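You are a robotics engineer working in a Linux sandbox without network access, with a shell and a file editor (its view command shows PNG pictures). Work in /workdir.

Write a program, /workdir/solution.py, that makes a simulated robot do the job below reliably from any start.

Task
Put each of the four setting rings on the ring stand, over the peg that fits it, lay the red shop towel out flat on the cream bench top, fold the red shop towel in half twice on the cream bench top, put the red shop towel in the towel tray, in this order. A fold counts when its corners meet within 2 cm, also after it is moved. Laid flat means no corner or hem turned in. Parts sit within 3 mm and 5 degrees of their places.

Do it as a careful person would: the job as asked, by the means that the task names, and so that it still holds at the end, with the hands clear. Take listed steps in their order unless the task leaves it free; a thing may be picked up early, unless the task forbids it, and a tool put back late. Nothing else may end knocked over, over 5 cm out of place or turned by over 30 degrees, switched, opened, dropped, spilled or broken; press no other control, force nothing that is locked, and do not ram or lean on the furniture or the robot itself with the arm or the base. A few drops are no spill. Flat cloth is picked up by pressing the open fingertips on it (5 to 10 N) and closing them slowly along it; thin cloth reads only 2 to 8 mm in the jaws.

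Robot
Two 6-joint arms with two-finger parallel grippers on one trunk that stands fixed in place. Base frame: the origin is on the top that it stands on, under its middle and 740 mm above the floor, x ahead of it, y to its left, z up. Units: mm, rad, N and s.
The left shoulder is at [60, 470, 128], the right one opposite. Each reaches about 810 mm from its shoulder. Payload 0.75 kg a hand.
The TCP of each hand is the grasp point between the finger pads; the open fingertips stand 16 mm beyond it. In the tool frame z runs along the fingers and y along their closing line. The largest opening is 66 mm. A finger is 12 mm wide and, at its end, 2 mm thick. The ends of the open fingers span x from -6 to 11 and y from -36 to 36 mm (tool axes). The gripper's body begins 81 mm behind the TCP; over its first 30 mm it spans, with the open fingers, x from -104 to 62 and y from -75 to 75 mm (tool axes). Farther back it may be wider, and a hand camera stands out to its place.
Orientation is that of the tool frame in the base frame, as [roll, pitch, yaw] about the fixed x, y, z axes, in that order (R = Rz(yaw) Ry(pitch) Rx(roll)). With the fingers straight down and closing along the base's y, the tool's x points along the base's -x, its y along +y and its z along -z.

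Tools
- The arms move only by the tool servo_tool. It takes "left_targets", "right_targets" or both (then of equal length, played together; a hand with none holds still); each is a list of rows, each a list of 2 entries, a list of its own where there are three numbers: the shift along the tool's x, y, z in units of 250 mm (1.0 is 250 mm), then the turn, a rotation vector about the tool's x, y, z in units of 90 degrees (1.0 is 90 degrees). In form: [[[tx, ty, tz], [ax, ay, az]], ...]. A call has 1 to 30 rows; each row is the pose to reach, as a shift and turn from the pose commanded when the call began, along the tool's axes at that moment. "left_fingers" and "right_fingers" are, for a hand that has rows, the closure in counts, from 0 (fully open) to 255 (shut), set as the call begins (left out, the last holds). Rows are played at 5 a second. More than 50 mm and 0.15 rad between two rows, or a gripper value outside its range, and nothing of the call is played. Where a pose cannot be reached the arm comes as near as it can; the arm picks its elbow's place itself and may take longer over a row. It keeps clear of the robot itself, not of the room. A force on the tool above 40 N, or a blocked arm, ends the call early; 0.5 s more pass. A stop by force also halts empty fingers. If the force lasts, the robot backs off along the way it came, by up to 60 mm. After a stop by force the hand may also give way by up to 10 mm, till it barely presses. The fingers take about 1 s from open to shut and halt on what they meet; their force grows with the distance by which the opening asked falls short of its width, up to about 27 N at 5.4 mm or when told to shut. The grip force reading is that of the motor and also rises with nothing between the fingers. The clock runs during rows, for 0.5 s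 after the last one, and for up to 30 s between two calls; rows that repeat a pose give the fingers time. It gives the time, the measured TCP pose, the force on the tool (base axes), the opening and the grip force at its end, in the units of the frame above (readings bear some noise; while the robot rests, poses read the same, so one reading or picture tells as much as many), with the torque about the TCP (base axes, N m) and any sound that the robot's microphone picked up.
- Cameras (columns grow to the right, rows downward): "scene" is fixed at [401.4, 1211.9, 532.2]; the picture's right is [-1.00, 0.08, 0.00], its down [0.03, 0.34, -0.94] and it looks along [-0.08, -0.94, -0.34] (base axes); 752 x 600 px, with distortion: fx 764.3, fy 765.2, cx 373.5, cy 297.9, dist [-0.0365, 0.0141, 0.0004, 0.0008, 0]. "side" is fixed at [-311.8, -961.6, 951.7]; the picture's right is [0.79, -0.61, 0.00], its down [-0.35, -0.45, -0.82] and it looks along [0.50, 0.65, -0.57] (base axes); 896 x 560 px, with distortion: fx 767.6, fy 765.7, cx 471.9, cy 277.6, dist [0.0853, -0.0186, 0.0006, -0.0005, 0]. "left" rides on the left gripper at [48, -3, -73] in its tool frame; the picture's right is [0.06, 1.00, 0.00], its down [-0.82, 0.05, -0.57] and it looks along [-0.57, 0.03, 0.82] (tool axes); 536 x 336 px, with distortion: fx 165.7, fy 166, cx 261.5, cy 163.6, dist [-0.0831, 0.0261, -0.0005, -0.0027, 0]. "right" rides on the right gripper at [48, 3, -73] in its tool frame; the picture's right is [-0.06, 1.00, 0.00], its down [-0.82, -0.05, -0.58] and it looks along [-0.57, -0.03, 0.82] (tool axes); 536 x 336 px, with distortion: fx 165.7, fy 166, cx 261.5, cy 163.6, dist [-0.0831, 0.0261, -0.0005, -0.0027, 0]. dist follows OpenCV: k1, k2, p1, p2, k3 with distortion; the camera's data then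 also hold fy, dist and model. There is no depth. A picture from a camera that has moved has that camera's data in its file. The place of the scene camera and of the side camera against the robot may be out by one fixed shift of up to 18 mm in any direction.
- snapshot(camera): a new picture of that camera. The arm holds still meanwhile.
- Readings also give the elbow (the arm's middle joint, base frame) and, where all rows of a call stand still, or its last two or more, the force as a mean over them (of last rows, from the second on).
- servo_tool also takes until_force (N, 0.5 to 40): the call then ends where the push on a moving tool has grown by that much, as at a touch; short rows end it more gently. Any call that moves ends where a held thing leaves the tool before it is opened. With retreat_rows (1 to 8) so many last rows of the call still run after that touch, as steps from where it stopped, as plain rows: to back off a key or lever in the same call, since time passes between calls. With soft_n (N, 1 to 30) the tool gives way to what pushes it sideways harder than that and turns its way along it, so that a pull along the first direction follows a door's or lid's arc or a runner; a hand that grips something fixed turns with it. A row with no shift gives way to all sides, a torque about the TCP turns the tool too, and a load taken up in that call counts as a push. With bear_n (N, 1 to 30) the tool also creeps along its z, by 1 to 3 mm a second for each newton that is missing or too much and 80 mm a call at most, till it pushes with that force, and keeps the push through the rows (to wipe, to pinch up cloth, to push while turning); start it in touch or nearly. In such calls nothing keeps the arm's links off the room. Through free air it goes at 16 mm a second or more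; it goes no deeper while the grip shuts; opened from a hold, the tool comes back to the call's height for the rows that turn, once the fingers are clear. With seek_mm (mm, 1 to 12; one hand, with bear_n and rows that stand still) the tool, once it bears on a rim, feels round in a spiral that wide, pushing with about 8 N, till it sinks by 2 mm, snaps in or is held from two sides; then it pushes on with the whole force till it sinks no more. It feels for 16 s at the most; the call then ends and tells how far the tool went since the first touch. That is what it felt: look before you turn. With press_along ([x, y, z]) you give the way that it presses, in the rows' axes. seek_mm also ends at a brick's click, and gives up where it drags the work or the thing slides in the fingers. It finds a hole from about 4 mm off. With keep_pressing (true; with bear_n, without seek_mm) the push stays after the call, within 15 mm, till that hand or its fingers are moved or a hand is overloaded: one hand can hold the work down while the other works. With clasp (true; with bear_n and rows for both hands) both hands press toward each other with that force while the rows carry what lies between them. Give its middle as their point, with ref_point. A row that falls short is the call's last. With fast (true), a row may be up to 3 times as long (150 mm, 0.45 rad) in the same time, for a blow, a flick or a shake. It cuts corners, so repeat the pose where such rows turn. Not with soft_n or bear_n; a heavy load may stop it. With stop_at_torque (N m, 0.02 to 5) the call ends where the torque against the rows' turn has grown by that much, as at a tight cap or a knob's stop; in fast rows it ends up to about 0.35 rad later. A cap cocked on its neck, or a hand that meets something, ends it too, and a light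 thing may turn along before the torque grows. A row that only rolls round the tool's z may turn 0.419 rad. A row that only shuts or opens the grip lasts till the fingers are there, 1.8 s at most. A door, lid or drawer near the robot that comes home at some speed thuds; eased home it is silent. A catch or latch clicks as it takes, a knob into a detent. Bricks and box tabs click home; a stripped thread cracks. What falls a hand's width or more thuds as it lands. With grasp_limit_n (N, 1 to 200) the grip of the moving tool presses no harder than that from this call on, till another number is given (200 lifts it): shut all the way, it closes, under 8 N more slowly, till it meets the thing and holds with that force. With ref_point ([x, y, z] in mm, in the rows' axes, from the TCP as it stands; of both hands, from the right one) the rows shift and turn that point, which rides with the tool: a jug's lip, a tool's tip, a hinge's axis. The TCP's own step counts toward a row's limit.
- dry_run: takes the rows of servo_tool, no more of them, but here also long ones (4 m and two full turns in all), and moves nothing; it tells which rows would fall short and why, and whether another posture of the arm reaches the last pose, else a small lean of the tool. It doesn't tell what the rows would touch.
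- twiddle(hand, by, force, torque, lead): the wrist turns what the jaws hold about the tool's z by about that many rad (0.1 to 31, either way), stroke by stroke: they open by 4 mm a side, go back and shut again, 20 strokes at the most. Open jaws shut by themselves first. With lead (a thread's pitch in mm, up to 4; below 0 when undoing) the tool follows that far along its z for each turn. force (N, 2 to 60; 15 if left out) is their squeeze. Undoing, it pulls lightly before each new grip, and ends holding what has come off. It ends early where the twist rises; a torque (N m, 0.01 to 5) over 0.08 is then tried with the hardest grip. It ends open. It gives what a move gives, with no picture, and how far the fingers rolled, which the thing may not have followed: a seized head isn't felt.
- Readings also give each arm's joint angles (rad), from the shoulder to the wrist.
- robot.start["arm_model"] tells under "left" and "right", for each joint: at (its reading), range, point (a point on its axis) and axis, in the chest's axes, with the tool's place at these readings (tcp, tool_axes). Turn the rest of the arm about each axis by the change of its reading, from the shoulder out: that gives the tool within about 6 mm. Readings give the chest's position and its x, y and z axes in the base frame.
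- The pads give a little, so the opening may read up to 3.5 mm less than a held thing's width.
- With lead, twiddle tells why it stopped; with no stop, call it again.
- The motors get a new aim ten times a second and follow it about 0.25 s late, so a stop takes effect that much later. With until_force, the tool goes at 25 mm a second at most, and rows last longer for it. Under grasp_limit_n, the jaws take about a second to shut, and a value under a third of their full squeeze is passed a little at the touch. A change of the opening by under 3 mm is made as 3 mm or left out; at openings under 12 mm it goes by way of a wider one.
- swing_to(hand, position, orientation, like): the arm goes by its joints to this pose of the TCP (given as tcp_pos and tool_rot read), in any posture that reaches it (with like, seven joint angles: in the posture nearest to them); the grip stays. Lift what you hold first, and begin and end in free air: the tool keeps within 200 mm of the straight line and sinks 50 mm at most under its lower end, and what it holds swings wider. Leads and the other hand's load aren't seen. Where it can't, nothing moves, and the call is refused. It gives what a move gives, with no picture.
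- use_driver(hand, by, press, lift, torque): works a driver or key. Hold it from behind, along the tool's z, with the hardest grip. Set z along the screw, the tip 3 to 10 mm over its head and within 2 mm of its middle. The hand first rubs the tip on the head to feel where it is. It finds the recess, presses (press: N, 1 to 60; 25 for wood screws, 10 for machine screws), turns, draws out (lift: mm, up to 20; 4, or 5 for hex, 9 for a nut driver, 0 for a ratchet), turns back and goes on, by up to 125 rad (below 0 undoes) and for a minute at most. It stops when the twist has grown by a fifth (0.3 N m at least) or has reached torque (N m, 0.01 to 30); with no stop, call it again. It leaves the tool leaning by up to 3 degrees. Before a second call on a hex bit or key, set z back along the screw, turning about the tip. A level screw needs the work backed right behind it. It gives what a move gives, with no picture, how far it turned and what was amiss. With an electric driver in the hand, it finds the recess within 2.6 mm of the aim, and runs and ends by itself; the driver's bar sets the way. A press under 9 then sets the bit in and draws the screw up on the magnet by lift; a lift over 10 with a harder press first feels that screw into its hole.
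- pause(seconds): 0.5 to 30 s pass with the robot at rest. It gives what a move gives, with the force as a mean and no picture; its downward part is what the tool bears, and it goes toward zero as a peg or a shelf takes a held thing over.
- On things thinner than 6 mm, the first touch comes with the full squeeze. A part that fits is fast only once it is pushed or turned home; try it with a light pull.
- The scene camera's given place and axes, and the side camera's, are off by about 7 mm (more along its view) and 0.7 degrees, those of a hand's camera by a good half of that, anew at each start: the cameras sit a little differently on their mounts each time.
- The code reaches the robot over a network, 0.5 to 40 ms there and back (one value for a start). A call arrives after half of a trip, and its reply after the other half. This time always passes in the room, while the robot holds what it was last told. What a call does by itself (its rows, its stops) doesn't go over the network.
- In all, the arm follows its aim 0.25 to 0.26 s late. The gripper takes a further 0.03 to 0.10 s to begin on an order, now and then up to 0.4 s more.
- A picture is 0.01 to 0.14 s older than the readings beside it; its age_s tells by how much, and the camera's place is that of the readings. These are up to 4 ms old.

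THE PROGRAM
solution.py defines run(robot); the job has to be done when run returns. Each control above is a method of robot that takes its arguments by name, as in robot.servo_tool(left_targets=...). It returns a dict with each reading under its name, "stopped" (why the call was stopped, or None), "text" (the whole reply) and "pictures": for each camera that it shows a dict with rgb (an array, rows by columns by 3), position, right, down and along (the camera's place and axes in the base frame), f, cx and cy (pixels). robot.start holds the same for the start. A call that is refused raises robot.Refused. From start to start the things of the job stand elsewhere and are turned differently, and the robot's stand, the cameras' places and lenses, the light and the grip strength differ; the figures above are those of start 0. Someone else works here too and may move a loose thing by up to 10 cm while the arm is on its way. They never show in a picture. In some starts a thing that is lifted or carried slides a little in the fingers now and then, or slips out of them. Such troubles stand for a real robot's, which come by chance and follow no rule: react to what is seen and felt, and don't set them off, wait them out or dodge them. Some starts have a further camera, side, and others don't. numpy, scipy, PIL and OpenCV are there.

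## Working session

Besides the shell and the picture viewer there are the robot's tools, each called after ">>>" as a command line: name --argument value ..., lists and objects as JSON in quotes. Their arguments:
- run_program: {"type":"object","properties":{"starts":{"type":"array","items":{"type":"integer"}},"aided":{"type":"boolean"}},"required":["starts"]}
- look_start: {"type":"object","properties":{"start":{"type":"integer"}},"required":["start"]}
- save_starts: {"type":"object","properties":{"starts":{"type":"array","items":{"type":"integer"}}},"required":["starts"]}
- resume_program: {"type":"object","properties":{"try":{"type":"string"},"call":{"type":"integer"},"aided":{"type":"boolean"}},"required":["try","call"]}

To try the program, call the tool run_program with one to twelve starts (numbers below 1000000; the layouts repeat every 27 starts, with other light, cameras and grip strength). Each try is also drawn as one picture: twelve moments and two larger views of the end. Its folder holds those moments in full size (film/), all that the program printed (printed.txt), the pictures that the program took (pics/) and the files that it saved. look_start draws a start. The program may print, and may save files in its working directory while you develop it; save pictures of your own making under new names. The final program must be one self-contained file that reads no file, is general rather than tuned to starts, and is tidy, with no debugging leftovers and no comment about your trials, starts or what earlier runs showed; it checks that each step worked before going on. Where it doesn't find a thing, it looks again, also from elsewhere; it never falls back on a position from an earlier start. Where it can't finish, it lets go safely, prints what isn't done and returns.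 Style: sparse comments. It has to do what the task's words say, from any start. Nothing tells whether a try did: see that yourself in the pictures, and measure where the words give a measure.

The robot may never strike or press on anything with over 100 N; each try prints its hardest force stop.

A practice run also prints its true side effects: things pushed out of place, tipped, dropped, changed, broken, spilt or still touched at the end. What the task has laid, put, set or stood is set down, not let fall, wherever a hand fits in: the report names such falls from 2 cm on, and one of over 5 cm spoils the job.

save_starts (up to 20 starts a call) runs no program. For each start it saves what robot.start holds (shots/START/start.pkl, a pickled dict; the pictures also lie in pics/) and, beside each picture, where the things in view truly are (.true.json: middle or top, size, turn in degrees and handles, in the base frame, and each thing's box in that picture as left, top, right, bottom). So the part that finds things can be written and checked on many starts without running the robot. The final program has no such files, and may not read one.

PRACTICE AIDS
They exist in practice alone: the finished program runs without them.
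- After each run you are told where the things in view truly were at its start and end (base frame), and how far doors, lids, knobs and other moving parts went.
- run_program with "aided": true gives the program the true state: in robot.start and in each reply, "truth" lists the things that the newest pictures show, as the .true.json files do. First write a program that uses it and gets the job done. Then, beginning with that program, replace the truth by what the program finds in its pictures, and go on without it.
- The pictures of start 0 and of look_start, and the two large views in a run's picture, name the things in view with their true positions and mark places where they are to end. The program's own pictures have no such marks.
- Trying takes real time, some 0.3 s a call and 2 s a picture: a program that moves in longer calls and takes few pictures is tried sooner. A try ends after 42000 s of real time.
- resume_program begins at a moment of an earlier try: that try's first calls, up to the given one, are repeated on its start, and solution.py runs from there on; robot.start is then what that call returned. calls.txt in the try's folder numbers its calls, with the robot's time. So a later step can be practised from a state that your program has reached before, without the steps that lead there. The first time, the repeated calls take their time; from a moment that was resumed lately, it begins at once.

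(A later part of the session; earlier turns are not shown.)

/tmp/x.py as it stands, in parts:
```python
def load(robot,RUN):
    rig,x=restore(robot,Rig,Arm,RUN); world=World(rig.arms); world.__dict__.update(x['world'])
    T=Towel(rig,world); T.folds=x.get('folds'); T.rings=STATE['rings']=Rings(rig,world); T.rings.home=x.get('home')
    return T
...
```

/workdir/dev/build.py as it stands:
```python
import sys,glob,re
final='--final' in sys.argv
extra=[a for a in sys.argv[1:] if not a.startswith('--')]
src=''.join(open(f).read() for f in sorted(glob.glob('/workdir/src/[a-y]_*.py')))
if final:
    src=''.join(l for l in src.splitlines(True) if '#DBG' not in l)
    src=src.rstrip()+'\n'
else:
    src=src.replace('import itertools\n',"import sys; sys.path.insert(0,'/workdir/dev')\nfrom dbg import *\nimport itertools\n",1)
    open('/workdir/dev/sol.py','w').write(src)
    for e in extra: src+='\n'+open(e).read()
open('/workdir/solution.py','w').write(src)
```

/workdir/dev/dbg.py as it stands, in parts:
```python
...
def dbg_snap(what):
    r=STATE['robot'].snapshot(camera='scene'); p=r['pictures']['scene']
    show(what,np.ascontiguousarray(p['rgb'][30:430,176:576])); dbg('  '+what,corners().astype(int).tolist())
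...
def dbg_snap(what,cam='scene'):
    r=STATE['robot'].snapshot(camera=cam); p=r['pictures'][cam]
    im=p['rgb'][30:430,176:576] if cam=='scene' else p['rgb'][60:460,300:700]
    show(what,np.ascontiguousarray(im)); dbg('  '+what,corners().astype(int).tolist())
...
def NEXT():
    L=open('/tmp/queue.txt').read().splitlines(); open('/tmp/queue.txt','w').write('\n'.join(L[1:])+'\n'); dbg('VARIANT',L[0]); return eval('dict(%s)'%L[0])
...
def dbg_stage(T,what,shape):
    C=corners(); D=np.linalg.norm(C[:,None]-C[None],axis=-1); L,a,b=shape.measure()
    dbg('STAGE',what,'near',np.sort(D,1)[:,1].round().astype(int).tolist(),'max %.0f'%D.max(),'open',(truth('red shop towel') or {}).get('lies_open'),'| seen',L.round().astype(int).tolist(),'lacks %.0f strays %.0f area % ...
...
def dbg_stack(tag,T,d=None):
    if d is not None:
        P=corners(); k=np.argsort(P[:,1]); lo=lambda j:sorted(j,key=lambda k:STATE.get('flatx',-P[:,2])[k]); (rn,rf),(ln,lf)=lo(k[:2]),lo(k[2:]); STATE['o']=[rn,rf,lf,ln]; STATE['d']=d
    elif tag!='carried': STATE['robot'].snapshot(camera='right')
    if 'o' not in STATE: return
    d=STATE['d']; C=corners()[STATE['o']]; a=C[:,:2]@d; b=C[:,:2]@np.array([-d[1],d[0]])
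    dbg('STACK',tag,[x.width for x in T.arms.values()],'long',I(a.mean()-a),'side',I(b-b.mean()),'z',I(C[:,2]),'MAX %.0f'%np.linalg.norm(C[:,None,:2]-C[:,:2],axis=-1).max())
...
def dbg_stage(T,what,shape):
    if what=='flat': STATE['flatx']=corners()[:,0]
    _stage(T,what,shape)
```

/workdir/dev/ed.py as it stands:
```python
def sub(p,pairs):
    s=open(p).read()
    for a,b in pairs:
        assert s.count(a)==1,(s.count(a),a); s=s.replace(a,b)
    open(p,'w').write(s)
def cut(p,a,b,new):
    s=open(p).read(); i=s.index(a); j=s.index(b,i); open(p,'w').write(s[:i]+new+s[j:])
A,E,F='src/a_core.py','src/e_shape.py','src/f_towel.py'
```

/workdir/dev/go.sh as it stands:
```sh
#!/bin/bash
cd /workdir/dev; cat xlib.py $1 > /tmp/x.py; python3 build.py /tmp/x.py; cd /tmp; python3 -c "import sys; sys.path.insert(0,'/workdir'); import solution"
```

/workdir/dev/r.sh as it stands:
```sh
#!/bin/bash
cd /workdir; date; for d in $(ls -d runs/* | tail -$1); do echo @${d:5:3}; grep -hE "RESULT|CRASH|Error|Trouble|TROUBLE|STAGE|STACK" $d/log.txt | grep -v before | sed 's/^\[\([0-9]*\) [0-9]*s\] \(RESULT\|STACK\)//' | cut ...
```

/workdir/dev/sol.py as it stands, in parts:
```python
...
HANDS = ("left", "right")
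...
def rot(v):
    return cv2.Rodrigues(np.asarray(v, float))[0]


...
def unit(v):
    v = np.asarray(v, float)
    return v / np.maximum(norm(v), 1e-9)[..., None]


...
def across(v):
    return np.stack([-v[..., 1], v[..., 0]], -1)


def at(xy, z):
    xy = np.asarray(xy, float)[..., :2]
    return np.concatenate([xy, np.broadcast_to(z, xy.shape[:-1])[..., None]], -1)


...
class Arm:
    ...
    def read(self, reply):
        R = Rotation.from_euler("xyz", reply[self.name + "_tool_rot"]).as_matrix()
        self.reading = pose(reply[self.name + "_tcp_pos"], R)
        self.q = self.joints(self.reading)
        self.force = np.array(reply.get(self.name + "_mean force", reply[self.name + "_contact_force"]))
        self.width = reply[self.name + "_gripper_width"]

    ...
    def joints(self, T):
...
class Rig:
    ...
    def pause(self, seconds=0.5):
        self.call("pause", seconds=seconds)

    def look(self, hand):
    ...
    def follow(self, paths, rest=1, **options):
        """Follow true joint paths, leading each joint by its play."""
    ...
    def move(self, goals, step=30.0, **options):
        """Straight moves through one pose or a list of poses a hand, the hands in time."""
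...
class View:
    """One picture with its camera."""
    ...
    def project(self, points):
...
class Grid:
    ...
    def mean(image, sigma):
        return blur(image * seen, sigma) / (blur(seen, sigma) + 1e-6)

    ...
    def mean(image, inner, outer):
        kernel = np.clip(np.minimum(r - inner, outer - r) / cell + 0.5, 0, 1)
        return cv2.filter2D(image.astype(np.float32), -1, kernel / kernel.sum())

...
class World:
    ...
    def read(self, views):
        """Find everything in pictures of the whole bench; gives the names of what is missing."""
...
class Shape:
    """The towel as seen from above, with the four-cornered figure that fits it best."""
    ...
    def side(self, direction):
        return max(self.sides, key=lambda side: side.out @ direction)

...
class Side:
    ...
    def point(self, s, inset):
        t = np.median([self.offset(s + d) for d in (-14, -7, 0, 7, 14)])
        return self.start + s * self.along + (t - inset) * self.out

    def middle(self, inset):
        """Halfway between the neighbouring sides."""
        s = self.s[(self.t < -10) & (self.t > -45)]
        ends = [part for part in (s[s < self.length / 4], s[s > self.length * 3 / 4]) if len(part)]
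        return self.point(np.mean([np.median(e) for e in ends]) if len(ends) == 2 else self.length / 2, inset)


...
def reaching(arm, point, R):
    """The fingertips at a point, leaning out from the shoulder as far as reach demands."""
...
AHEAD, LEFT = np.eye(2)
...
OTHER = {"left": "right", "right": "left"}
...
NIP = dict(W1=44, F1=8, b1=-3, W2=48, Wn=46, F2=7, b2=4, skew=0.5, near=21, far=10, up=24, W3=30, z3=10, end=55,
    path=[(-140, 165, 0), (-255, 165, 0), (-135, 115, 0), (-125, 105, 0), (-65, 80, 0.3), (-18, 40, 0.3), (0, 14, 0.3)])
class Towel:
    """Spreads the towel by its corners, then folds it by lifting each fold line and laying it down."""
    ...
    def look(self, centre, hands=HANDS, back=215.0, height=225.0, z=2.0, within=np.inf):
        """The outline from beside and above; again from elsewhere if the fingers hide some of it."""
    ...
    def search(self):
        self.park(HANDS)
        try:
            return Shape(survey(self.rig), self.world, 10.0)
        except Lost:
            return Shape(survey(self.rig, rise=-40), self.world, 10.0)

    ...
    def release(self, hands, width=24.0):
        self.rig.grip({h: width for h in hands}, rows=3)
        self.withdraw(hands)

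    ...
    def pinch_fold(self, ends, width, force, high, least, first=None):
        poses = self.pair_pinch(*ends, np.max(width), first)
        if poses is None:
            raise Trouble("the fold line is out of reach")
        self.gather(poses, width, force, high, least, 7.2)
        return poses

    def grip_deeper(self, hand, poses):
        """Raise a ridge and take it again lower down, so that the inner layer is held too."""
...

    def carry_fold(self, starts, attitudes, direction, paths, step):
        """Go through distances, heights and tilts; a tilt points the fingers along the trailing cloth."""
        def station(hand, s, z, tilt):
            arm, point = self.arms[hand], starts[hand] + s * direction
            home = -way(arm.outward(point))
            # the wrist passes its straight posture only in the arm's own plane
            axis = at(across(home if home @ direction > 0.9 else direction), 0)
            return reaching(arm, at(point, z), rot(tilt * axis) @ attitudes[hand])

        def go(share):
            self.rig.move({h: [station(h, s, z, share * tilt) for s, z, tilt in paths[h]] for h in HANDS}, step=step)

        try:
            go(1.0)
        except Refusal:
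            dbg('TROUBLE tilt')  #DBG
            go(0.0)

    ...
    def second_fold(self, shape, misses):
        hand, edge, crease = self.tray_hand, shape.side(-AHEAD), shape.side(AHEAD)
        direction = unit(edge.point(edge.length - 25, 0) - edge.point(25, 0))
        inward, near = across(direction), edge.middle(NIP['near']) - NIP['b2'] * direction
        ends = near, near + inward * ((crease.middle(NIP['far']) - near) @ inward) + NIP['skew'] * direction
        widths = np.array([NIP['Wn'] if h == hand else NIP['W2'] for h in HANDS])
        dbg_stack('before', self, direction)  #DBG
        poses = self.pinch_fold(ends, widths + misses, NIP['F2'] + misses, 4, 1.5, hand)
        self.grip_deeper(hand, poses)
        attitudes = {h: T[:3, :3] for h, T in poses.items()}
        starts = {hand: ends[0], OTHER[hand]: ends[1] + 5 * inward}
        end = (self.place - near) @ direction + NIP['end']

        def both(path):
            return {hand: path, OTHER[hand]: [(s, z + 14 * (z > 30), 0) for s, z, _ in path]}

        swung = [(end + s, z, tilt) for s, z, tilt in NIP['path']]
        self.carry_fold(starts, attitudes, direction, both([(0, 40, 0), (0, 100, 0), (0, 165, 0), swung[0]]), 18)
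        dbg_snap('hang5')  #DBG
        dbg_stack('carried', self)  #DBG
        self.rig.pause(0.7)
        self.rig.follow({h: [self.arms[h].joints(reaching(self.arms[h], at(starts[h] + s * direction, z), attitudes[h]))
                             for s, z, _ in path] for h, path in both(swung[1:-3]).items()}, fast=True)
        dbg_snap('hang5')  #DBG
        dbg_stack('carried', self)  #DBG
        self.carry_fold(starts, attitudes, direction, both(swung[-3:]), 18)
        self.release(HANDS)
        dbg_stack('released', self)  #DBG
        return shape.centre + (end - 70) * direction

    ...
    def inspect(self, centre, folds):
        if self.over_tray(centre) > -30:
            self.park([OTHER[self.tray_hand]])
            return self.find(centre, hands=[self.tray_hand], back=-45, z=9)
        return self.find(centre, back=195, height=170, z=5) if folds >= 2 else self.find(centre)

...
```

```bash
cd /workdir && cat > dev/peeks.py <<'EOF'
import sys,pickle,re,glob,cv2,numpy as np
sys.path.insert(0,'/workdir/dev'); import sol as S
def views(d):
    vs=[]
    with open(d+'/views.pkl','rb') as f:
        try:
            while 1: vs.append(pickle.load(f))
        except EOFError: pass
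    return {v['call']:v for v in vs}
def mk(d):
    v=S.View.__new__(S.View); v.rgb=np.ascontiguousarray(cv2.imdecode(d['png'],1)[...,::-1]); v.K,v.dist,v.T,v.bench=d['K'],d['dist'],d['T'],None; return v
if __name__=='__main__':
    out=[]
    for a in sys.argv[3:]:
        s,c=a.split('@'); d=glob.glob('runs/%s_start%s'%(sys.argv[1],s))[0]; V=views(d)
        for k in sys.argv[2]:
            L=[int(l.split()[0][1:]) for l in open(d+'/log.txt') if 'PEEK '+k in l]; n=min(x for x in L if x>int(c))
            v=mk(V[n]); C=np.array(V[n]['truth']['red shop towel']['own_corners']); uv=v.project(C); u,w=uv.mean(0).astype(int); H=48; Z=4
            im=cv2.resize(cv2.copyMakeBorder(v.rgb,H,H,H,H,0)[w:w+2*H,u:u+2*H],None,fx=Z,fy=Z,interpolation=cv2.INTER_CUBIC)
            for p in (uv-[u-H,w-H]+0.5)*Z: cv2.circle(im,tuple(p.astype(int).tolist()),3,(0,255,0),-1)
            cv2.putText(im,a,(5,20),0,0.6,(255,255,0),2); out.append(im)
    while len(out)%4: out.append(out[0]*0)
    cv2.imwrite('/tmp/m.png',np.vstack([np.hstack(out[i:i+4]) for i in range(0,len(out),4)])[...,::-1])
EOF
python3 dev/peeks.py 138 12 199@307 202@357 226@251 253@250 256@229 291@228
```

```text
(no output)
```

View /tmp/m.png

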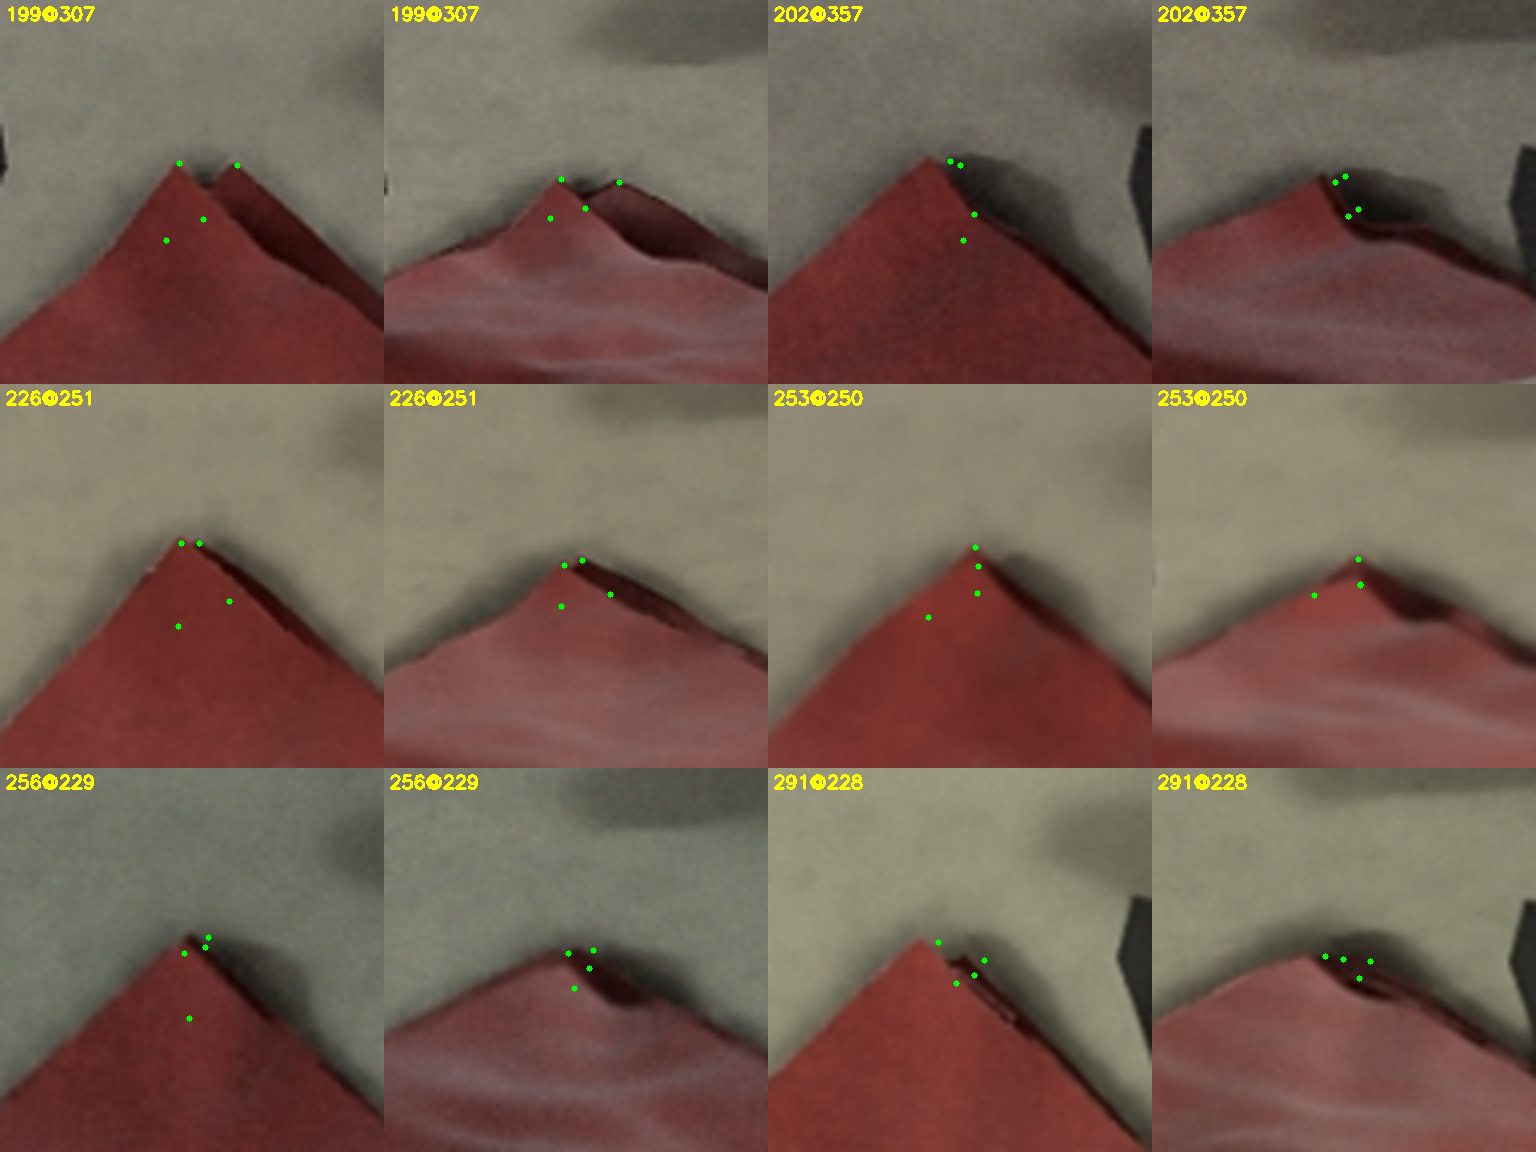

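```bash
cd /workdir && cat > dev/land.py <<'EOF'
import sys,glob,cv2,numpy as np
sys.path.insert(0,'/workdir/dev'); from peeks import *
rows=[]
for a in sys.argv[2:]:
    s,c=a.split('@'); d=glob.glob('runs/%s_start%s'%(sys.argv[1],s))[0]; V=views(d)
    F=[f for f in sorted(glob.glob(d+'/*hang5.png')) if int(f.split('/')[-1][:4])>int(c)][:2]
    r=[cv2.resize(cv2.imread(f)[170:350,170:350],(330,330),interpolation=cv2.INTER_CUBIC) for f in F]
    n=min(x for x in [int(l.split()[0][1:]) for l in open(d+'/log.txt') if 'PEEK 0' in l] if x>int(c)); v=mk(V[n]); u,w=v.project(np.array(V[n]['truth']['red shop towel']['middle'])).astype(int); H=110
    r.append(cv2.resize(cv2.copyMakeBorder(v.rgb[...,::-1],H,H,H,H,0)[w:w+2*H,u:u+2*H],(330,330),interpolation=cv2.INTER_CUBIC))
    m=[k for k in V if k<n and V[k]['hand']=='left'][-1]; v=mk(V[m]); u,w=v.project(np.array(V[n]['truth']['red shop towel']['middle'])).astype(int); H=60
    r.append(cv2.resize(cv2.copyMakeBorder(v.rgb[...,::-1],H,H,H,H,0)[w:w+2*H,u:u+2*H],(330,330),interpolation=cv2.INTER_CUBIC))
    im=np.hstack(r); cv2.putText(im,a,(5,20),0,0.6,(0,255,255),2); rows.append(im)
cv2.imwrite('/tmp/m.png',np.vstack(rows))
EOF
python3 dev/land.py 138 202@357 226@251 237@566 229@228
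```

```text
Traceback (most recent call last):
  File "/workdir/dev/land.py", line 8, in <module>
    n=min(x for x in [int(l.split()[0][1:]) for l in open(d+'/log.txt') if 'PEEK 0' in l] if x>int(c)); v=mk(V[n]); u,w=v.project(np.array(V[n]['truth']['red shop towel']['middle'])).astype(int); H=110
                                                                                                                                           ~~~~~~~~~~~~~~~~~~~~~~~~~~~~~~~^^^^^^^^^^
KeyError: 'middle'
```

View /tmp/m.png

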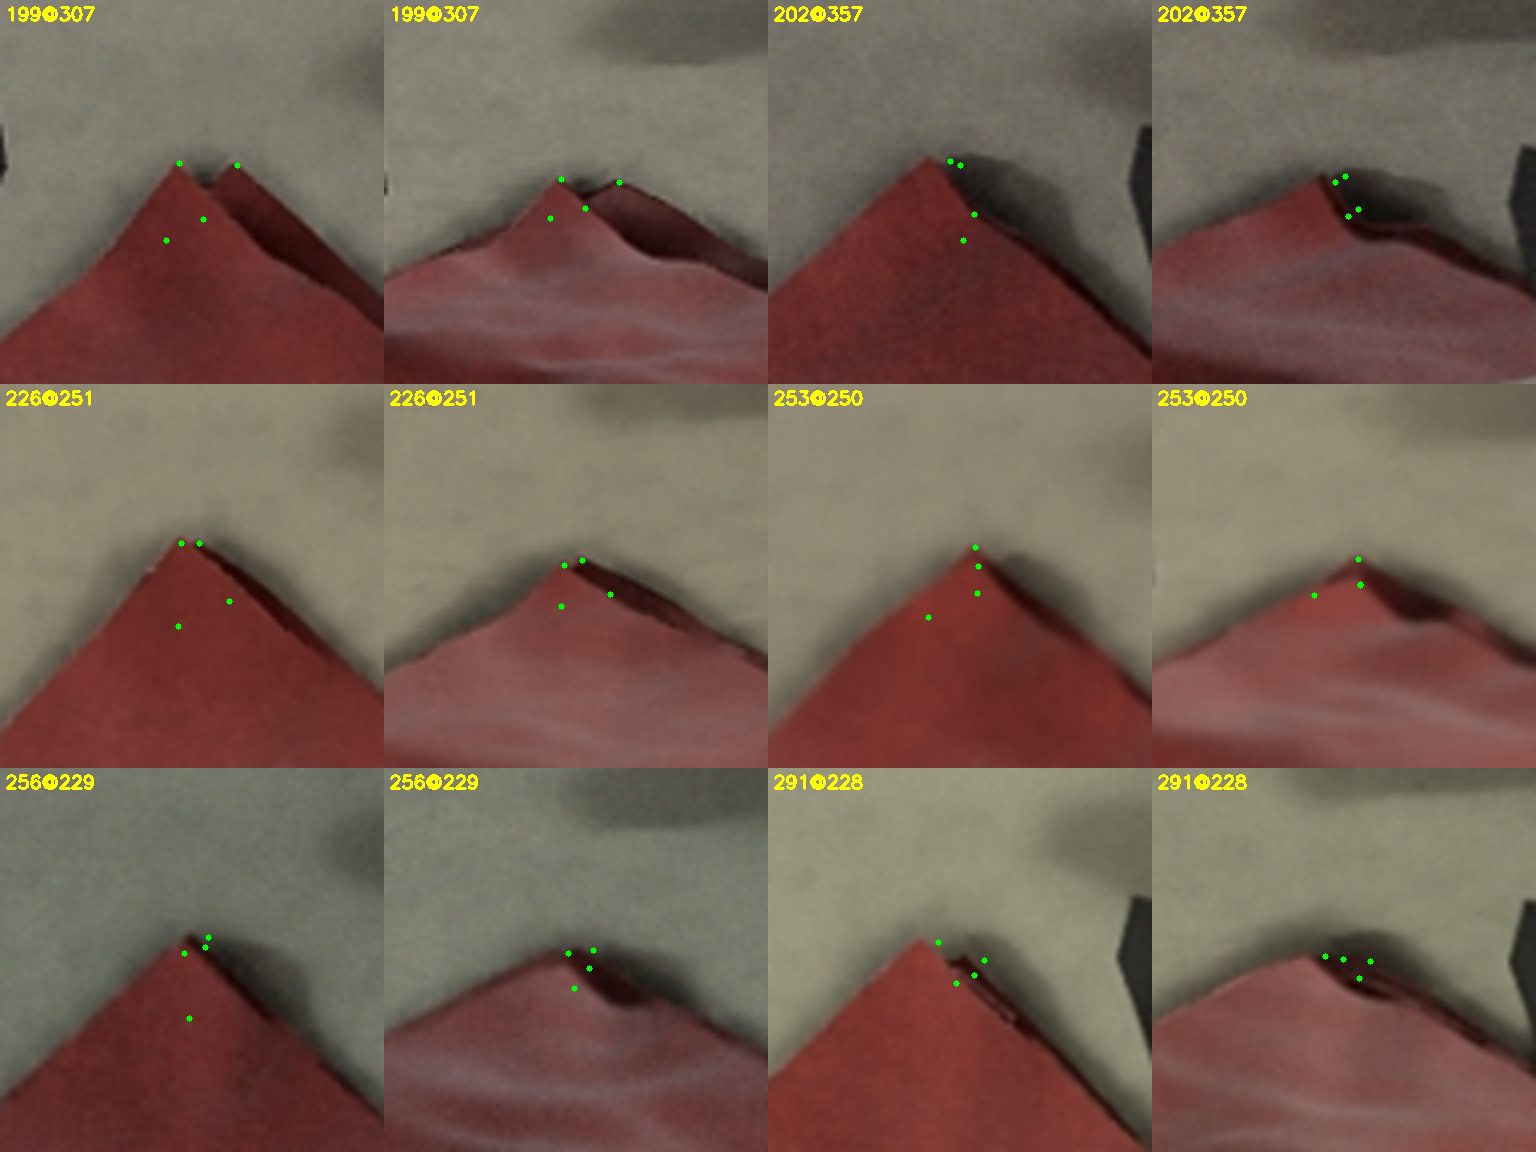

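```bash
cd /workdir && rm /tmp/m.png; sed -i "s/np.array(V\[n\]\['truth'\]\['red shop towel'\]\['middle'\])/np.mean(V[n]['truth']['red shop towel']['own_corners'],0)+[75,-75,0]/g" dev/land.py && python3 dev/land.py 138 202@357 226@251 237@566 229@228
```

```text
(no output)
```

View /tmp/m.png

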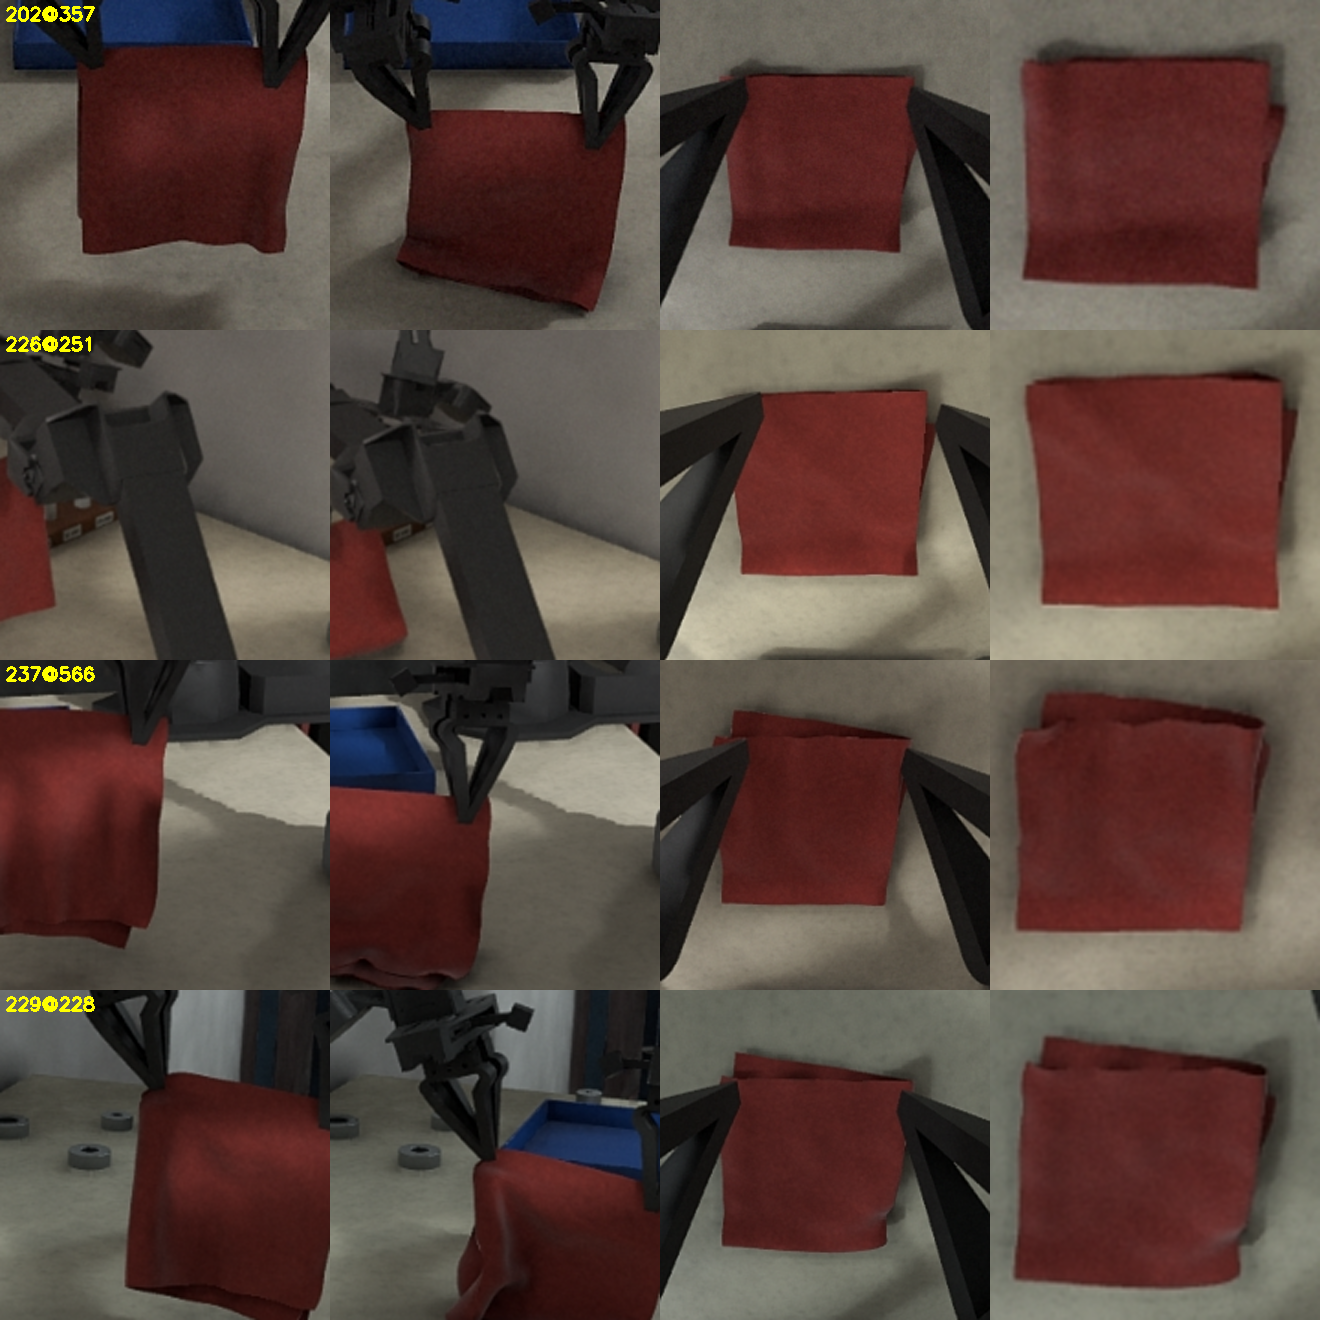

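```bash
cd /workdir && cat > dev/inner.py <<'EOF'
import sys,re,glob,numpy as np
R=[]
for d in sorted(sum([glob.glob('runs/%s_*'%a) for a in sys.argv[1:]],[])):
    st=0
    for l in open(d+'/log.txt').read().splitlines():
        g=lambda k:np.array(eval(re.search(k+r' (\S+)',l)[1])); sp=lambda:np.array([g('long')[3]-g('long')[0],g('long')[2]-g('long')[1]])
        if 'STACK before' in l: st=1; b=sp(); s=g('side'); n=l.split()[0][1:]; o='in%3d'%((s[1]+s[2]-s[0]-s[3])/2); Z=''
        if st and re.search('(pressed|shut) right',l): Z+=' %.1f/%2.0f'%(float(re.search(r'err \[(.*?)\]',l)[1].split()[2]),float(l.split()[-3]))
        if st and re.search('STACK (raised|again)',l): o+=' | w%s %s'%(re.search(r'\[(\S+), (\S+)\] long',l)[2],b-sp())
        if st and 'STACK carried' in l:
            st=0; z=g(' z'); sag=(z[0]+z[3]-z[1]-z[2])/2; R.append((sag,'%s@%s %s | zout %d sag %d |%s'%(d[-3:],n,o,(z[0]+z[3])/2,sag,Z)))
for a,l in sorted(R): print(l)
EOF
python3 dev/inner.py 128 129 138
```

```text
280@316 in 11 | w3.0 [39 36] | w4.0 [66 62] | zout 35 sag -1 | 1.8/11 1.9/ 9
291@228 in  6 | w3.0 [41 37] | w4.4 [71 65] | zout 35 sag 2 | 2.6/11 2.7/ 8
256@229 in  1 | w3.1 [42 42] | w3.7 [67 66] | zout 35 sag 3 | 2.8/ 7 2.9/ 7
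253@250 in  3 | w3.8 [40 40] | w4.0 [69 68] | zout 38 sag 3 | 2.2/10 2.2/ 7
202@357 in  4 | w2.9 [37 35] | w3.5 [67 64] | zout 35 sag 4 | 3.0/11 2.9/ 9
226@251 in  5 | w2.8 [43 40] | w3.8 [73 68] | zout 39 sag 4 | 1.8/10 1.9/ 9
280@534 in  2 | w3.0 [39 38] | w3.8 [67 66] | zout 34 sag 4 | 1.8/10 1.7/ 9
127@427 in  2 | w6.4 [37 36] | w4.4 [66 64] | zout 38 sag 5 | 1.9/11 1.8/ 9
237@248 in  3 | w3.4 [38 37] | w4.0 [65 66] | zout 32 sag 5 | 2.4/11 2.4/ 7
264@243 in  2 | w4.8 [40 40] | w4.4 [63 62] | zout 32 sag 5 | 2.3/11 2.6/10
264@543 in  5 | w2.9 [39 40] | w4.0 [65 66] | zout 34 sag 5 | 2.7/11 2.5/ 9
125@635 in  5 | w2.9 [41 39] | w3.8 [73 64] | zout 40 sag 6 | 2.3/10 2.3/ 9
199@307 in  5 | w3.4 [42 42] | w3.6 [68 67] | zout 41 sag 6 | 1.8/10 1.7/ 9
145@467 in  2 | w6.5 [37 38] | w4.9 [61 61] | zout 39 sag 7 | 2.5/11 2.4/10
124@412 in  7 | w3.6 [39 39] | w3.2 [71 66] | zout 42 sag 7 | 3.0/10 3.1/ 8
148@361 in  4 | w3.0 [46 44] | w3.8 [68 64] | zout 41 sag 7 | 2.9/ 9 2.8/12
156@212 in  4 | w2.9 [40 37] | w3.8 [69 65] | zout 39 sag 7 | 3.0/10 2.7/ 8
183@230 in  5 | w2.9 [40 40] | w4.0 [69 67] | zout 41 sag 7 | 2.6/10 2.8/ 8
256@503 in  6 | w3.1 [45 41] | w4.1 [71 67] | zout 31 sag 7 | 2.9/10 3.0/ 9
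130@768 in  2 | w5.3 [38 37] | w3.8 [67 63] | zout 44 sag 8 | 2.8/10 2.8/10
172@466 in  6 | w3.2 [44 38] | w4.1 [72 63] | zout 43 sag 8 | 1.6/ 8 1.6/14
283@231 in  2 | w3.7 [37 36] | w4.1 [65 65] | zout 43 sag 8 | 2.5/11 2.7/10
175@256 in  6 | w3.7 [37 36] | w4.2 [67 64] | zout 38 sag 8 | 2.7/ 8 2.8/ 9
125@784 in  4 | w2.9 [44 39] | w3.6 [66 54] | zout 45 sag 9 | 2.3/10 2.2/ 9
148@227 in  1 | w3.0 [42 45] | w3.4 [71 76] | zout 40 sag 9 | 2.8/10 2.9/ 9
199@554 in 10 | w3.1 [36 34] | w3.6 [64 62] | zout 38 sag 9 | 1.9/10 2.0/ 8
127@784 in  1 | w4.0 [40 38] | w3.6 [68 67] | zout 40 sag 10 | 1.9/10 1.9/ 6
122@832 in  6 | w3.8 [38 36] | w3.5 [82 68] | zout 36 sag 10 | 1.6/ 9 1.5/ 8
123@659 in  5 | w3.3 [40 38] | w4.0 [65 58] | zout 34 sag 11 | 2.2/10 2.3/ 9
124@831 in  4 | w3.2 [40 37] | w3.6 [69 64] | zout 42 sag 11 | 3.1/10 3.2/14
130@431 in  8 | w2.3 [36 31] | w3.8 [64 53] | zout 43 sag 12 | 2.8/10 2.8/ 9
128@751 in  0 | w3.8 [55 42] | w4.2 [87 67] | zout 50 sag 15 | 3.7/ 8 3.6/ 8
145@250 in  6 | w2.3 [37 15] | w3.6 [62 34] | zout 40 sag 17 | 2.7/10 2.7/ 8
229@228 in  0 | w2.7 [36 15] | w3.0 [63 33] | zout 30 sag 20 | 2.9/ 9 2.8/10
237@566 in  2 | w3.1 [49 38] | w3.1 [64 40] | zout 35 sag 21 | 2.1/11 2.1/ 8
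229@529 in-15 | w2.7 [43 17] | w3.4 [68 34] | zout 37 sag 24 | 2.7/11 2.6/ 9
172@229 in  3 | w2.6 [36 23] | w3.2 [61 37] | zout 44 sag 26 | 1.6/10 1.5/ 9
283@502 in-11 | w2.4 [57 47] | w2.9 [56 45] | zout 27 sag 26 | 2.6/11 2.8/ 9
```

```bash
cd /workdir && cat > dev/x_g5.py <<'EOF'
LAND=dict(
 old=([(-140,165),(-255,165),(-135,115),(-125,105)],[(-65,80),(-18,40),(0,14)]),
 run=([(-145,165),(-260,165),(-150,120),(-75,85),(-35,55)],[(-12,30),(0,14)]),
 low=([(-145,165),(-260,165),(-150,110),(-85,60),(-50,40)],[(-15,25),(0,14)]),
 soft=([(-190,160),(-260,160),(-160,115),(-90,80),(-45,55)],[(-12,30),(0,14)]),
 big=([(-120,165),(-260,170),(-135,115),(-70,70),(-35,45)],[(-12,28),(0,14)]))
def second_fold(self, shape, misses):
    q=STATE['q']; rig=self.rig
    hand, edge, crease = q.get('hand',self.tray_hand), shape.side(-AHEAD), shape.side(AHEAD)
    direction = unit(edge.point(edge.length - 25, 0) - edge.point(25, 0))
    inward, near = across(direction), edge.middle(NIP['near']) - NIP['b2'] * direction
    ends = near, near + inward * ((crease.middle(NIP['far']) - near) @ inward) + NIP['skew'] * direction
    widths = np.array([NIP['Wn'] if h == hand else NIP['W2'] for h in HANDS])
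    dbg_stack('before', self, direction)
    poses = self.pinch_fold(ends, widths+misses, NIP['F2']+misses, 4, 1.5, hand)
    self.grip_deeper(hand, poses)
    attitudes = {h: T[:3, :3] for h, T in poses.items()}
    starts = {hand: ends[0], OTHER[hand]: ends[1] + 5 * inward}
    end = (self.place - near) @ direction + q.get('end',70); first=True
    for name,tn,tf in q['land']:
        P,Q=LAND[name]
        two=lambda path,a,b:{hand: [(end+s,z,a) for s,z in path], OTHER[hand]: [(end+s, z + q.get('dz',14) * (z > 30), b*min(1,-s/140)) for s, z in path]}
        self.carry_fold(starts, attitudes, direction, two([(-end,40),(-end,100),(-end,165)] if first else [(-10,50),(-50,120),(-110,165)],0,0), 18); first=False
        self.carry_fold(starts, attitudes, direction, two(P[:1],tn,tf), 18); rig.pause(0.7); dbg_stack('hang', self)
        rig.follow({h:[self.arms[h].joints(reaching(self.arms[h],at(starts[h]+s*direction,z),rot(t*at(across(direction),0))@attitudes[h])) for s,z,t in p] for h,p in two(P[1:],tn,tf).items()},fast=True)
        took=STATE['t']-STATE['t0']
        self.carry_fold(starts, attitudes, direction, two(Q,0.3,0), 18); dbg_stack('%s/%.1f/%.1f/%.1fs'%(name,tn,tf,took), self); dbg_snap('hang5')
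    self.release(HANDS); dbg_stack('released', self)
    return shape.centre + (end - 70) * direction
Towel.second_fold=second_fold
def run0(robot):
    v=STATE['q']=NEXT(); ck=v.pop('ck'); T=load(robot,ck); NIP.update(v.get('nip',{}))
    n=int(ck.split('_')[-1]); L=[l for l in open('/workdir/runs/'+ck.split('/')[0]+'/log.txt') if 'STAGE flat' in l and int(l.split()[0][1:])<n]
    STATE['flatx']=np.array(eval(L[-1].split('|')[-1]))[:,0]
    dbg_stage(T,'step2',T.inspect(T.second_fold(Shape([T.rig.look(h) for h in HANDS],T.world),0),2))
EOF
bash dev/go.sh x_g5.py; cat > /tmp/queue.txt <<'EOF'
ck='138_start226/ck_251',land=[('run',0,0),('low',0,0),('run',0,0.4),('soft',0,0),('big',0,0),('old',0,0),('run',0,0)]
ck='138_start256/ck_229',land=[('run',0,0),('low',0,0),('run',0,0.4),('soft',0,0),('big',0,0),('old',0,0),('run',0,0)]
EOF
python3 dev/fake.py | cut -c100-
```

```text
',0,0),('run',0,0)] -> {'stretch': 588.36, 'spin': 2.06, 'pitch': 0.67, 'gap': 14.18, 'room': 40.53, 'low': 30.23, 'limit': 0.15, 'roll': 0.28} ok second_fold[[365.0, 40.0, 101.0], [235.0, 37.0, 109.0]]
',0,0),('run',0,0)] -> {'stretch': 584.39, 'spin': 2.05, 'pitch': 0.64, 'gap': 11.14, 'room': 40.31, 'low': 25.71, 'limit': 0.16, 'roll': 0.31} ok second_fold[[362.0, 2.0, 70.0], [236.0, -1.0, 79.0]]
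```

>>> resume_program --try "138_start226" --call 251 --aided true

```text
start 226: the program ran to its end; ended at 475 s after 78 calls; force stops 0; side effects: none; picture: runs/139_start226/film.png
truly, at the start (base frame, mm): ring stand middle [523.0, 306.0, 21.0], turned 7.0 degrees; tiny setting ring middle [628.0, -235.0, 8.0], turned -108.0 degrees; small setting ring middle [564.0, -315.0, 8.0], turned 28.0 degrees; middle setting ring middle [498.0, -215.0, 8.0], turned 88.0 degrees; large setting ring middle [581.0, -113.0, 8.0], turned 62.0 degrees; red shop towel middle [303.0, 429.0, 20.0], its own corners [[286.0, 424.0, 1.0], [237.0, 378.0, 16.0], [253.0, 390.0, 19.0], [338.0, 532.0, 1.0]], 22% lying open; cream bench top top [335.0, 30.0, 0.0], turned -90.0 degrees; towel tray top [320.0, -320.0, 4.0], turned -90.0 degrees; towel tray middle [320.0, -320.0, 15.0], turned -90.0 degrees
truly, at the end (base frame, mm): ring stand middle [591.0, 311.0, 21.0], turned 7.0 degrees; tiny setting ring middle [628.0, -235.0, 8.0], turned -108.0 degrees; small setting ring middle [564.0, -315.0, 8.0], turned 28.0 degrees; middle setting ring middle [498.0, -215.0, 8.0], turned 88.0 degrees; large setting ring middle [593.0, -113.0, 8.0], turned 62.0 degrees; red shop towel middle [293.0, 17.0, 4.0], its own corners [[222.0, 98.0, 1.0], [220.0, 77.0, 1.0], [209.0, 83.0, 5.0], [217.0, 89.0, 4.0]], 28% lying open; cream bench top top [335.0, 30.0, 0.0], turned -90.0 degrees; towel tray top [320.0, -320.0, 4.0], turned -90.0 degrees; towel tray middle [320.0, -320.0, 15.0], turned -90.0 degrees
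```

>>> resume_program --try "138_start256" --call 229 --aided true

```text
start 256: the program ran to its end; ended at 422 s after 78 calls; force stops 0; side effects: none; picture: runs/140_start256/film.png
truly, at the start (base frame, mm): ring stand middle [579.0, 304.0, 21.0], turned -146.0 degrees; tiny setting ring middle [404.0, -546.0, 8.0], turned -106.0 degrees; small setting ring middle [540.0, -369.0, 8.0], turned -37.0 degrees; middle setting ring middle [526.0, -223.0, 8.0], turned -151.0 degrees; large setting ring middle [652.0, -296.0, 8.0], turned -109.0 degrees; red shop towel middle [265.0, 337.0, 17.0], its own corners [[238.0, 333.0, 1.0], [201.0, 272.0, 7.0], [188.0, 291.0, 29.0], [381.0, 425.0, 1.0]], 24% lying open; cream bench top top [335.0, 30.0, 0.0], turned -90.0 degrees; towel tray top [320.0, -320.0, 4.0], turned -90.0 degrees; towel tray middle [320.0, -320.0, 15.0], turned -90.0 degrees
truly, at the end (base frame, mm): ring stand middle [579.0, 304.0, 21.0], turned -146.0 degrees; tiny setting ring middle [404.0, -546.0, 8.0], turned -106.0 degrees; small setting ring middle [540.0, -369.0, 8.0], turned -37.0 degrees; middle setting ring middle [526.0, -223.0, 8.0], turned -151.0 degrees; large setting ring middle [652.0, -296.0, 8.0], turned -109.0 degrees; red shop towel middle [295.0, 31.0, 6.0], its own corners [[217.0, 98.0, 7.0], [227.0, 90.0, 1.0], [209.0, 105.0, 1.0], [221.0, 107.0, 4.0]], 26% lying open; cream bench top top [335.0, 30.0, 0.0], turned -90.0 degrees; towel tray top [320.0, -320.0, 4.0], turned -90.0 degrees; towel tray middle [320.0, -320.0, 15.0], turned -90.0 degrees
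```

```bash
cd /workdir && bash dev/r.sh 2 | grep -v -E "raised|again" | sed 's/\[[0-9.]*, [0-9.]*\] long//' | awk '!/^ hang/ || c++%7==0'
```

```text
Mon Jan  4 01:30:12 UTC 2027
@139
 hang  [-10,-8,4,13] side [-2,8,3,-9] z [34,23,32,39] MAX 28
 run/0.0/0.0/2.0s  [-13,9,4,-1] side [1,7,0,-8] z [1,1,3,3] MAX 23
 low/0.0/0.0/1.9s  [-16,11,3,1] side [0,7,1,-7] z [1,1,3,3] MAX 28
 run/0.0/0.4/2.1s  [-10,9,3,-2] side [2,4,1,-7] z [1,1,4,5] MAX 19
 soft/0.0/0.0/1.7s  [-8,10,3,-5] side [3,4,0,-8] z [1,1,3,5] MAX 19
 big/0.0/0.0/1.9s  [-16,13,3,0] side [1,6,1,-7] z [1,1,2,4] MAX 29
 old/0.0/0.0/1.8s  [-13,10,2,0] side [0,5,1,-7] z [1,1,3,4] MAX 24
 run/0.0/0.0/2.0s  [-10,11,2,-4] side [3,5,0,-8] z [1,1,4,5] MAX 21
 released  [-10,11,2,-4] side [3,5,0,-8] z [1,1,4,5] MAX 21
[329 475s] STAGE step2 near [11, 13, 10, 10] max 21 open 0.28 | seen [149, 165, 168, 154] lacks 16 strays 16 area 0.266 | [[222, 98, 1], [220, 77, 1],
@140
 hang  [-9,-10,10,9] side [2,-5,4,0] z [28,21,24,32] MAX 22
 run/0.0/0.0/1.9s  [-8,2,6,0] side [6,-5,2,-3] z [1,2,5,7] MAX 16
 low/0.0/0.0/1.9s  [-9,5,6,-1] side [7,-7,2,-2] z [1,1,4,7] MAX 20
 run/0.0/0.4/1.9s  [-7,5,5,-2] side [8,-9,3,-1] z [1,1,5,7] MAX 21
 soft/0.0/0.0/1.8s  [-7,4,6,-3] side [8,-9,1,-1] z [1,1,5,8] MAX 21
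 big/0.0/0.0/2.0s  [-10,5,6,-2] side [5,-8,3,-1] z [1,1,5,7] MAX 20
 old/0.0/0.0/1.7s  [-8,5,6,-3] side [8,-9,3,-2] z [1,1,5,8] MAX 21
 run/0.0/0.0/1.9s  [-10,5,8,-3] side [7,-9,3,-2] z [1,1,4,7] MAX 23
 released  [-10,5,7,-2] side [9,-10,2,-1] z [1,1,4,7] MAX 23
[307 422s] STAGE step2 near [10, 14, 12, 10] max 23 open 0.26 | seen [146, 163, 167, 157] lacks 12 strays 10 area 0.262 | [[217, 98, 7], [227, 90, 1],
```

```bash
cd /workdir && sed -i 's/two(Q,0.3,0), 18)/two(Q,min(tn,0.8),0), 18)/' dev/x_g5.py && sed -i "s/^ big=/ up=([(-190,160),(-290,160),(-175,115),(-165,108)],[(-145,120),(-115,120),(-60,82),(-15,40),(0,14)]),\n big=/" dev/x_g5.py && bash dev/go.sh x_g5.py; cat > /tmp/queue.txt <<'EOF'
ck='138_start226/ck_251',end=40,land=[('soft',1.0,0.4),('low',1.0,0.4),('up',0.8,0.3),('soft',0.5,0.4)]
ck='138_start256/ck_229',end=40,land=[('soft',1.0,0.4),('low',1.0,0.4),('up',0.8,0.3),('soft',0.5,0.4)]
EOF
python3 dev/fake.py | cut -c100-
```

```text
.4)] -> {'stretch': 582.08, 'spin': 1.93, 'pitch': 0.31, 'gap': 18.94, 'room': 49.86, 'low': 33.81, 'limit': 0.07, 'roll': 0.28} e 292, in follow



.4)] -> {'stretch': 581.54, 'spin': 1.92, 'pitch': 0.29, 'gap': 17.43, 'room': 50.32, 'low': 27.34, 'limit': 0.09, 'roll': 0.31} e 292, in follow
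```

```bash
cd /workdir && cat > /tmp/e.py <<'EOF'
import sys; sys.path.insert(0,'dev')
from ed import *
sub(F,[("    def carry_fold(self, starts, attitudes, direction, paths, step):\n","    def carry_fold(self, starts, attitudes, direction, paths, step=None):\n"),
("""            self.rig.move({h: [station(h, s, z, share * tilt) for s, z, tilt in paths[h]] for h in HANDS}, step=step)
""","""            routes = {h: [station(h, s, z, share * tilt) for s, z, tilt in paths[h]] for h in HANDS}
            if step:
                self.rig.move(routes, step=step)
            else:
                self.rig.follow({h: [self.arms[h].joints(T) for T in routes[h]] for h in HANDS}, fast=True)
""")])
cut(F,"        self.rig.follow({h: [self.arms[h].joints(reaching(self.arms[h], at(starts[h] + s","        dbg_snap('hang5')","        self.carry_fold(starts, attitudes, direction, both(swung[1:-3]))\n")
cut('dev/x_g5.py',"        rig.follow(","        took=","        self.carry_fold(starts, attitudes, direction, two(P[1:],tn,tf))\n")
EOF
python3 /tmp/e.py; bash dev/go.sh x_g5.py; python3 dev/fake.py | cut -c100-
```

```text
.4)] -> {'stretch': 589.36, 'spin': 2.08, 'pitch': -0.29, 'gap': 18.94, 'room': 20.09, 'low': -7.59, 'limit': 0.07, 'roll': 0.28} ok 
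.4)] -> {'stretch': 588.32, 'spin': 2.07, 'pitch': -0.32, 'gap': 17.43, 'room': 20.43, 'low': -7.55, 'limit': 0.09, 'roll': 0.31} ok 
```

```bash
cd /workdir && sed -i 's/two(Q,min(tn,0.8),0), 18)/two(Q,min(tn,0.65),0), 18)/' dev/x_g5.py; bash dev/go.sh x_g5.py; python3 dev/fake.py | cut -c100-
```

```text
.4)] -> {'stretch': 589.36, 'spin': 2.08, 'pitch': -0.29, 'gap': 18.94, 'room': 20.09, 'low': 3.47, 'limit': 0.07, 'roll': 0.28} ok 
.4)] -> {'stretch': 588.32, 'spin': 2.07, 'pitch': -0.32, 'gap': 17.43, 'room': 20.43, 'low': 3.51, 'limit': 0.09, 'roll': 0.31} ok 
```

>>> resume_program --try "138_start226" --call 251 --aided true

```text
start 226: the program ran to its end; ended at 448 s after 54 calls; force stops 0; side effects: none; picture: runs/141_start226/film.png
truly, at the start (base frame, mm): ring stand middle [523.0, 306.0, 21.0], turned 7.0 degrees; tiny setting ring middle [628.0, -235.0, 8.0], turned -108.0 degrees; small setting ring middle [564.0, -315.0, 8.0], turned 28.0 degrees; middle setting ring middle [498.0, -215.0, 8.0], turned 88.0 degrees; large setting ring middle [581.0, -113.0, 8.0], turned 62.0 degrees; red shop towel middle [303.0, 429.0, 20.0], its own corners [[286.0, 424.0, 1.0], [237.0, 378.0, 16.0], [253.0, 390.0, 19.0], [338.0, 532.0, 1.0]], 22% lying open; cream bench top top [335.0, 30.0, 0.0], turned -90.0 degrees; towel tray top [320.0, -320.0, 4.0], turned -90.0 degrees; towel tray middle [320.0, -320.0, 15.0], turned -90.0 degrees
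truly, at the end (base frame, mm): ring stand middle [591.0, 311.0, 21.0], turned 7.0 degrees; tiny setting ring middle [628.0, -235.0, 8.0], turned -108.0 degrees; small setting ring middle [564.0, -315.0, 8.0], turned 28.0 degrees; middle setting ring middle [498.0, -215.0, 8.0], turned 88.0 degrees; large setting ring middle [593.0, -113.0, 8.0], turned 62.0 degrees; red shop towel middle [292.0, 48.0, 4.0], its own corners [[223.0, 126.0, 2.0], [217.0, 113.0, 1.0], [206.0, 114.0, 4.0], [217.0, 123.0, 3.0]], 28% lying open; cream bench top top [335.0, 30.0, 0.0], turned -90.0 degrees; towel tray top [320.0, -320.0, 4.0], turned -90.0 degrees; towel tray middle [320.0, -320.0, 15.0], turned -90.0 degrees
```

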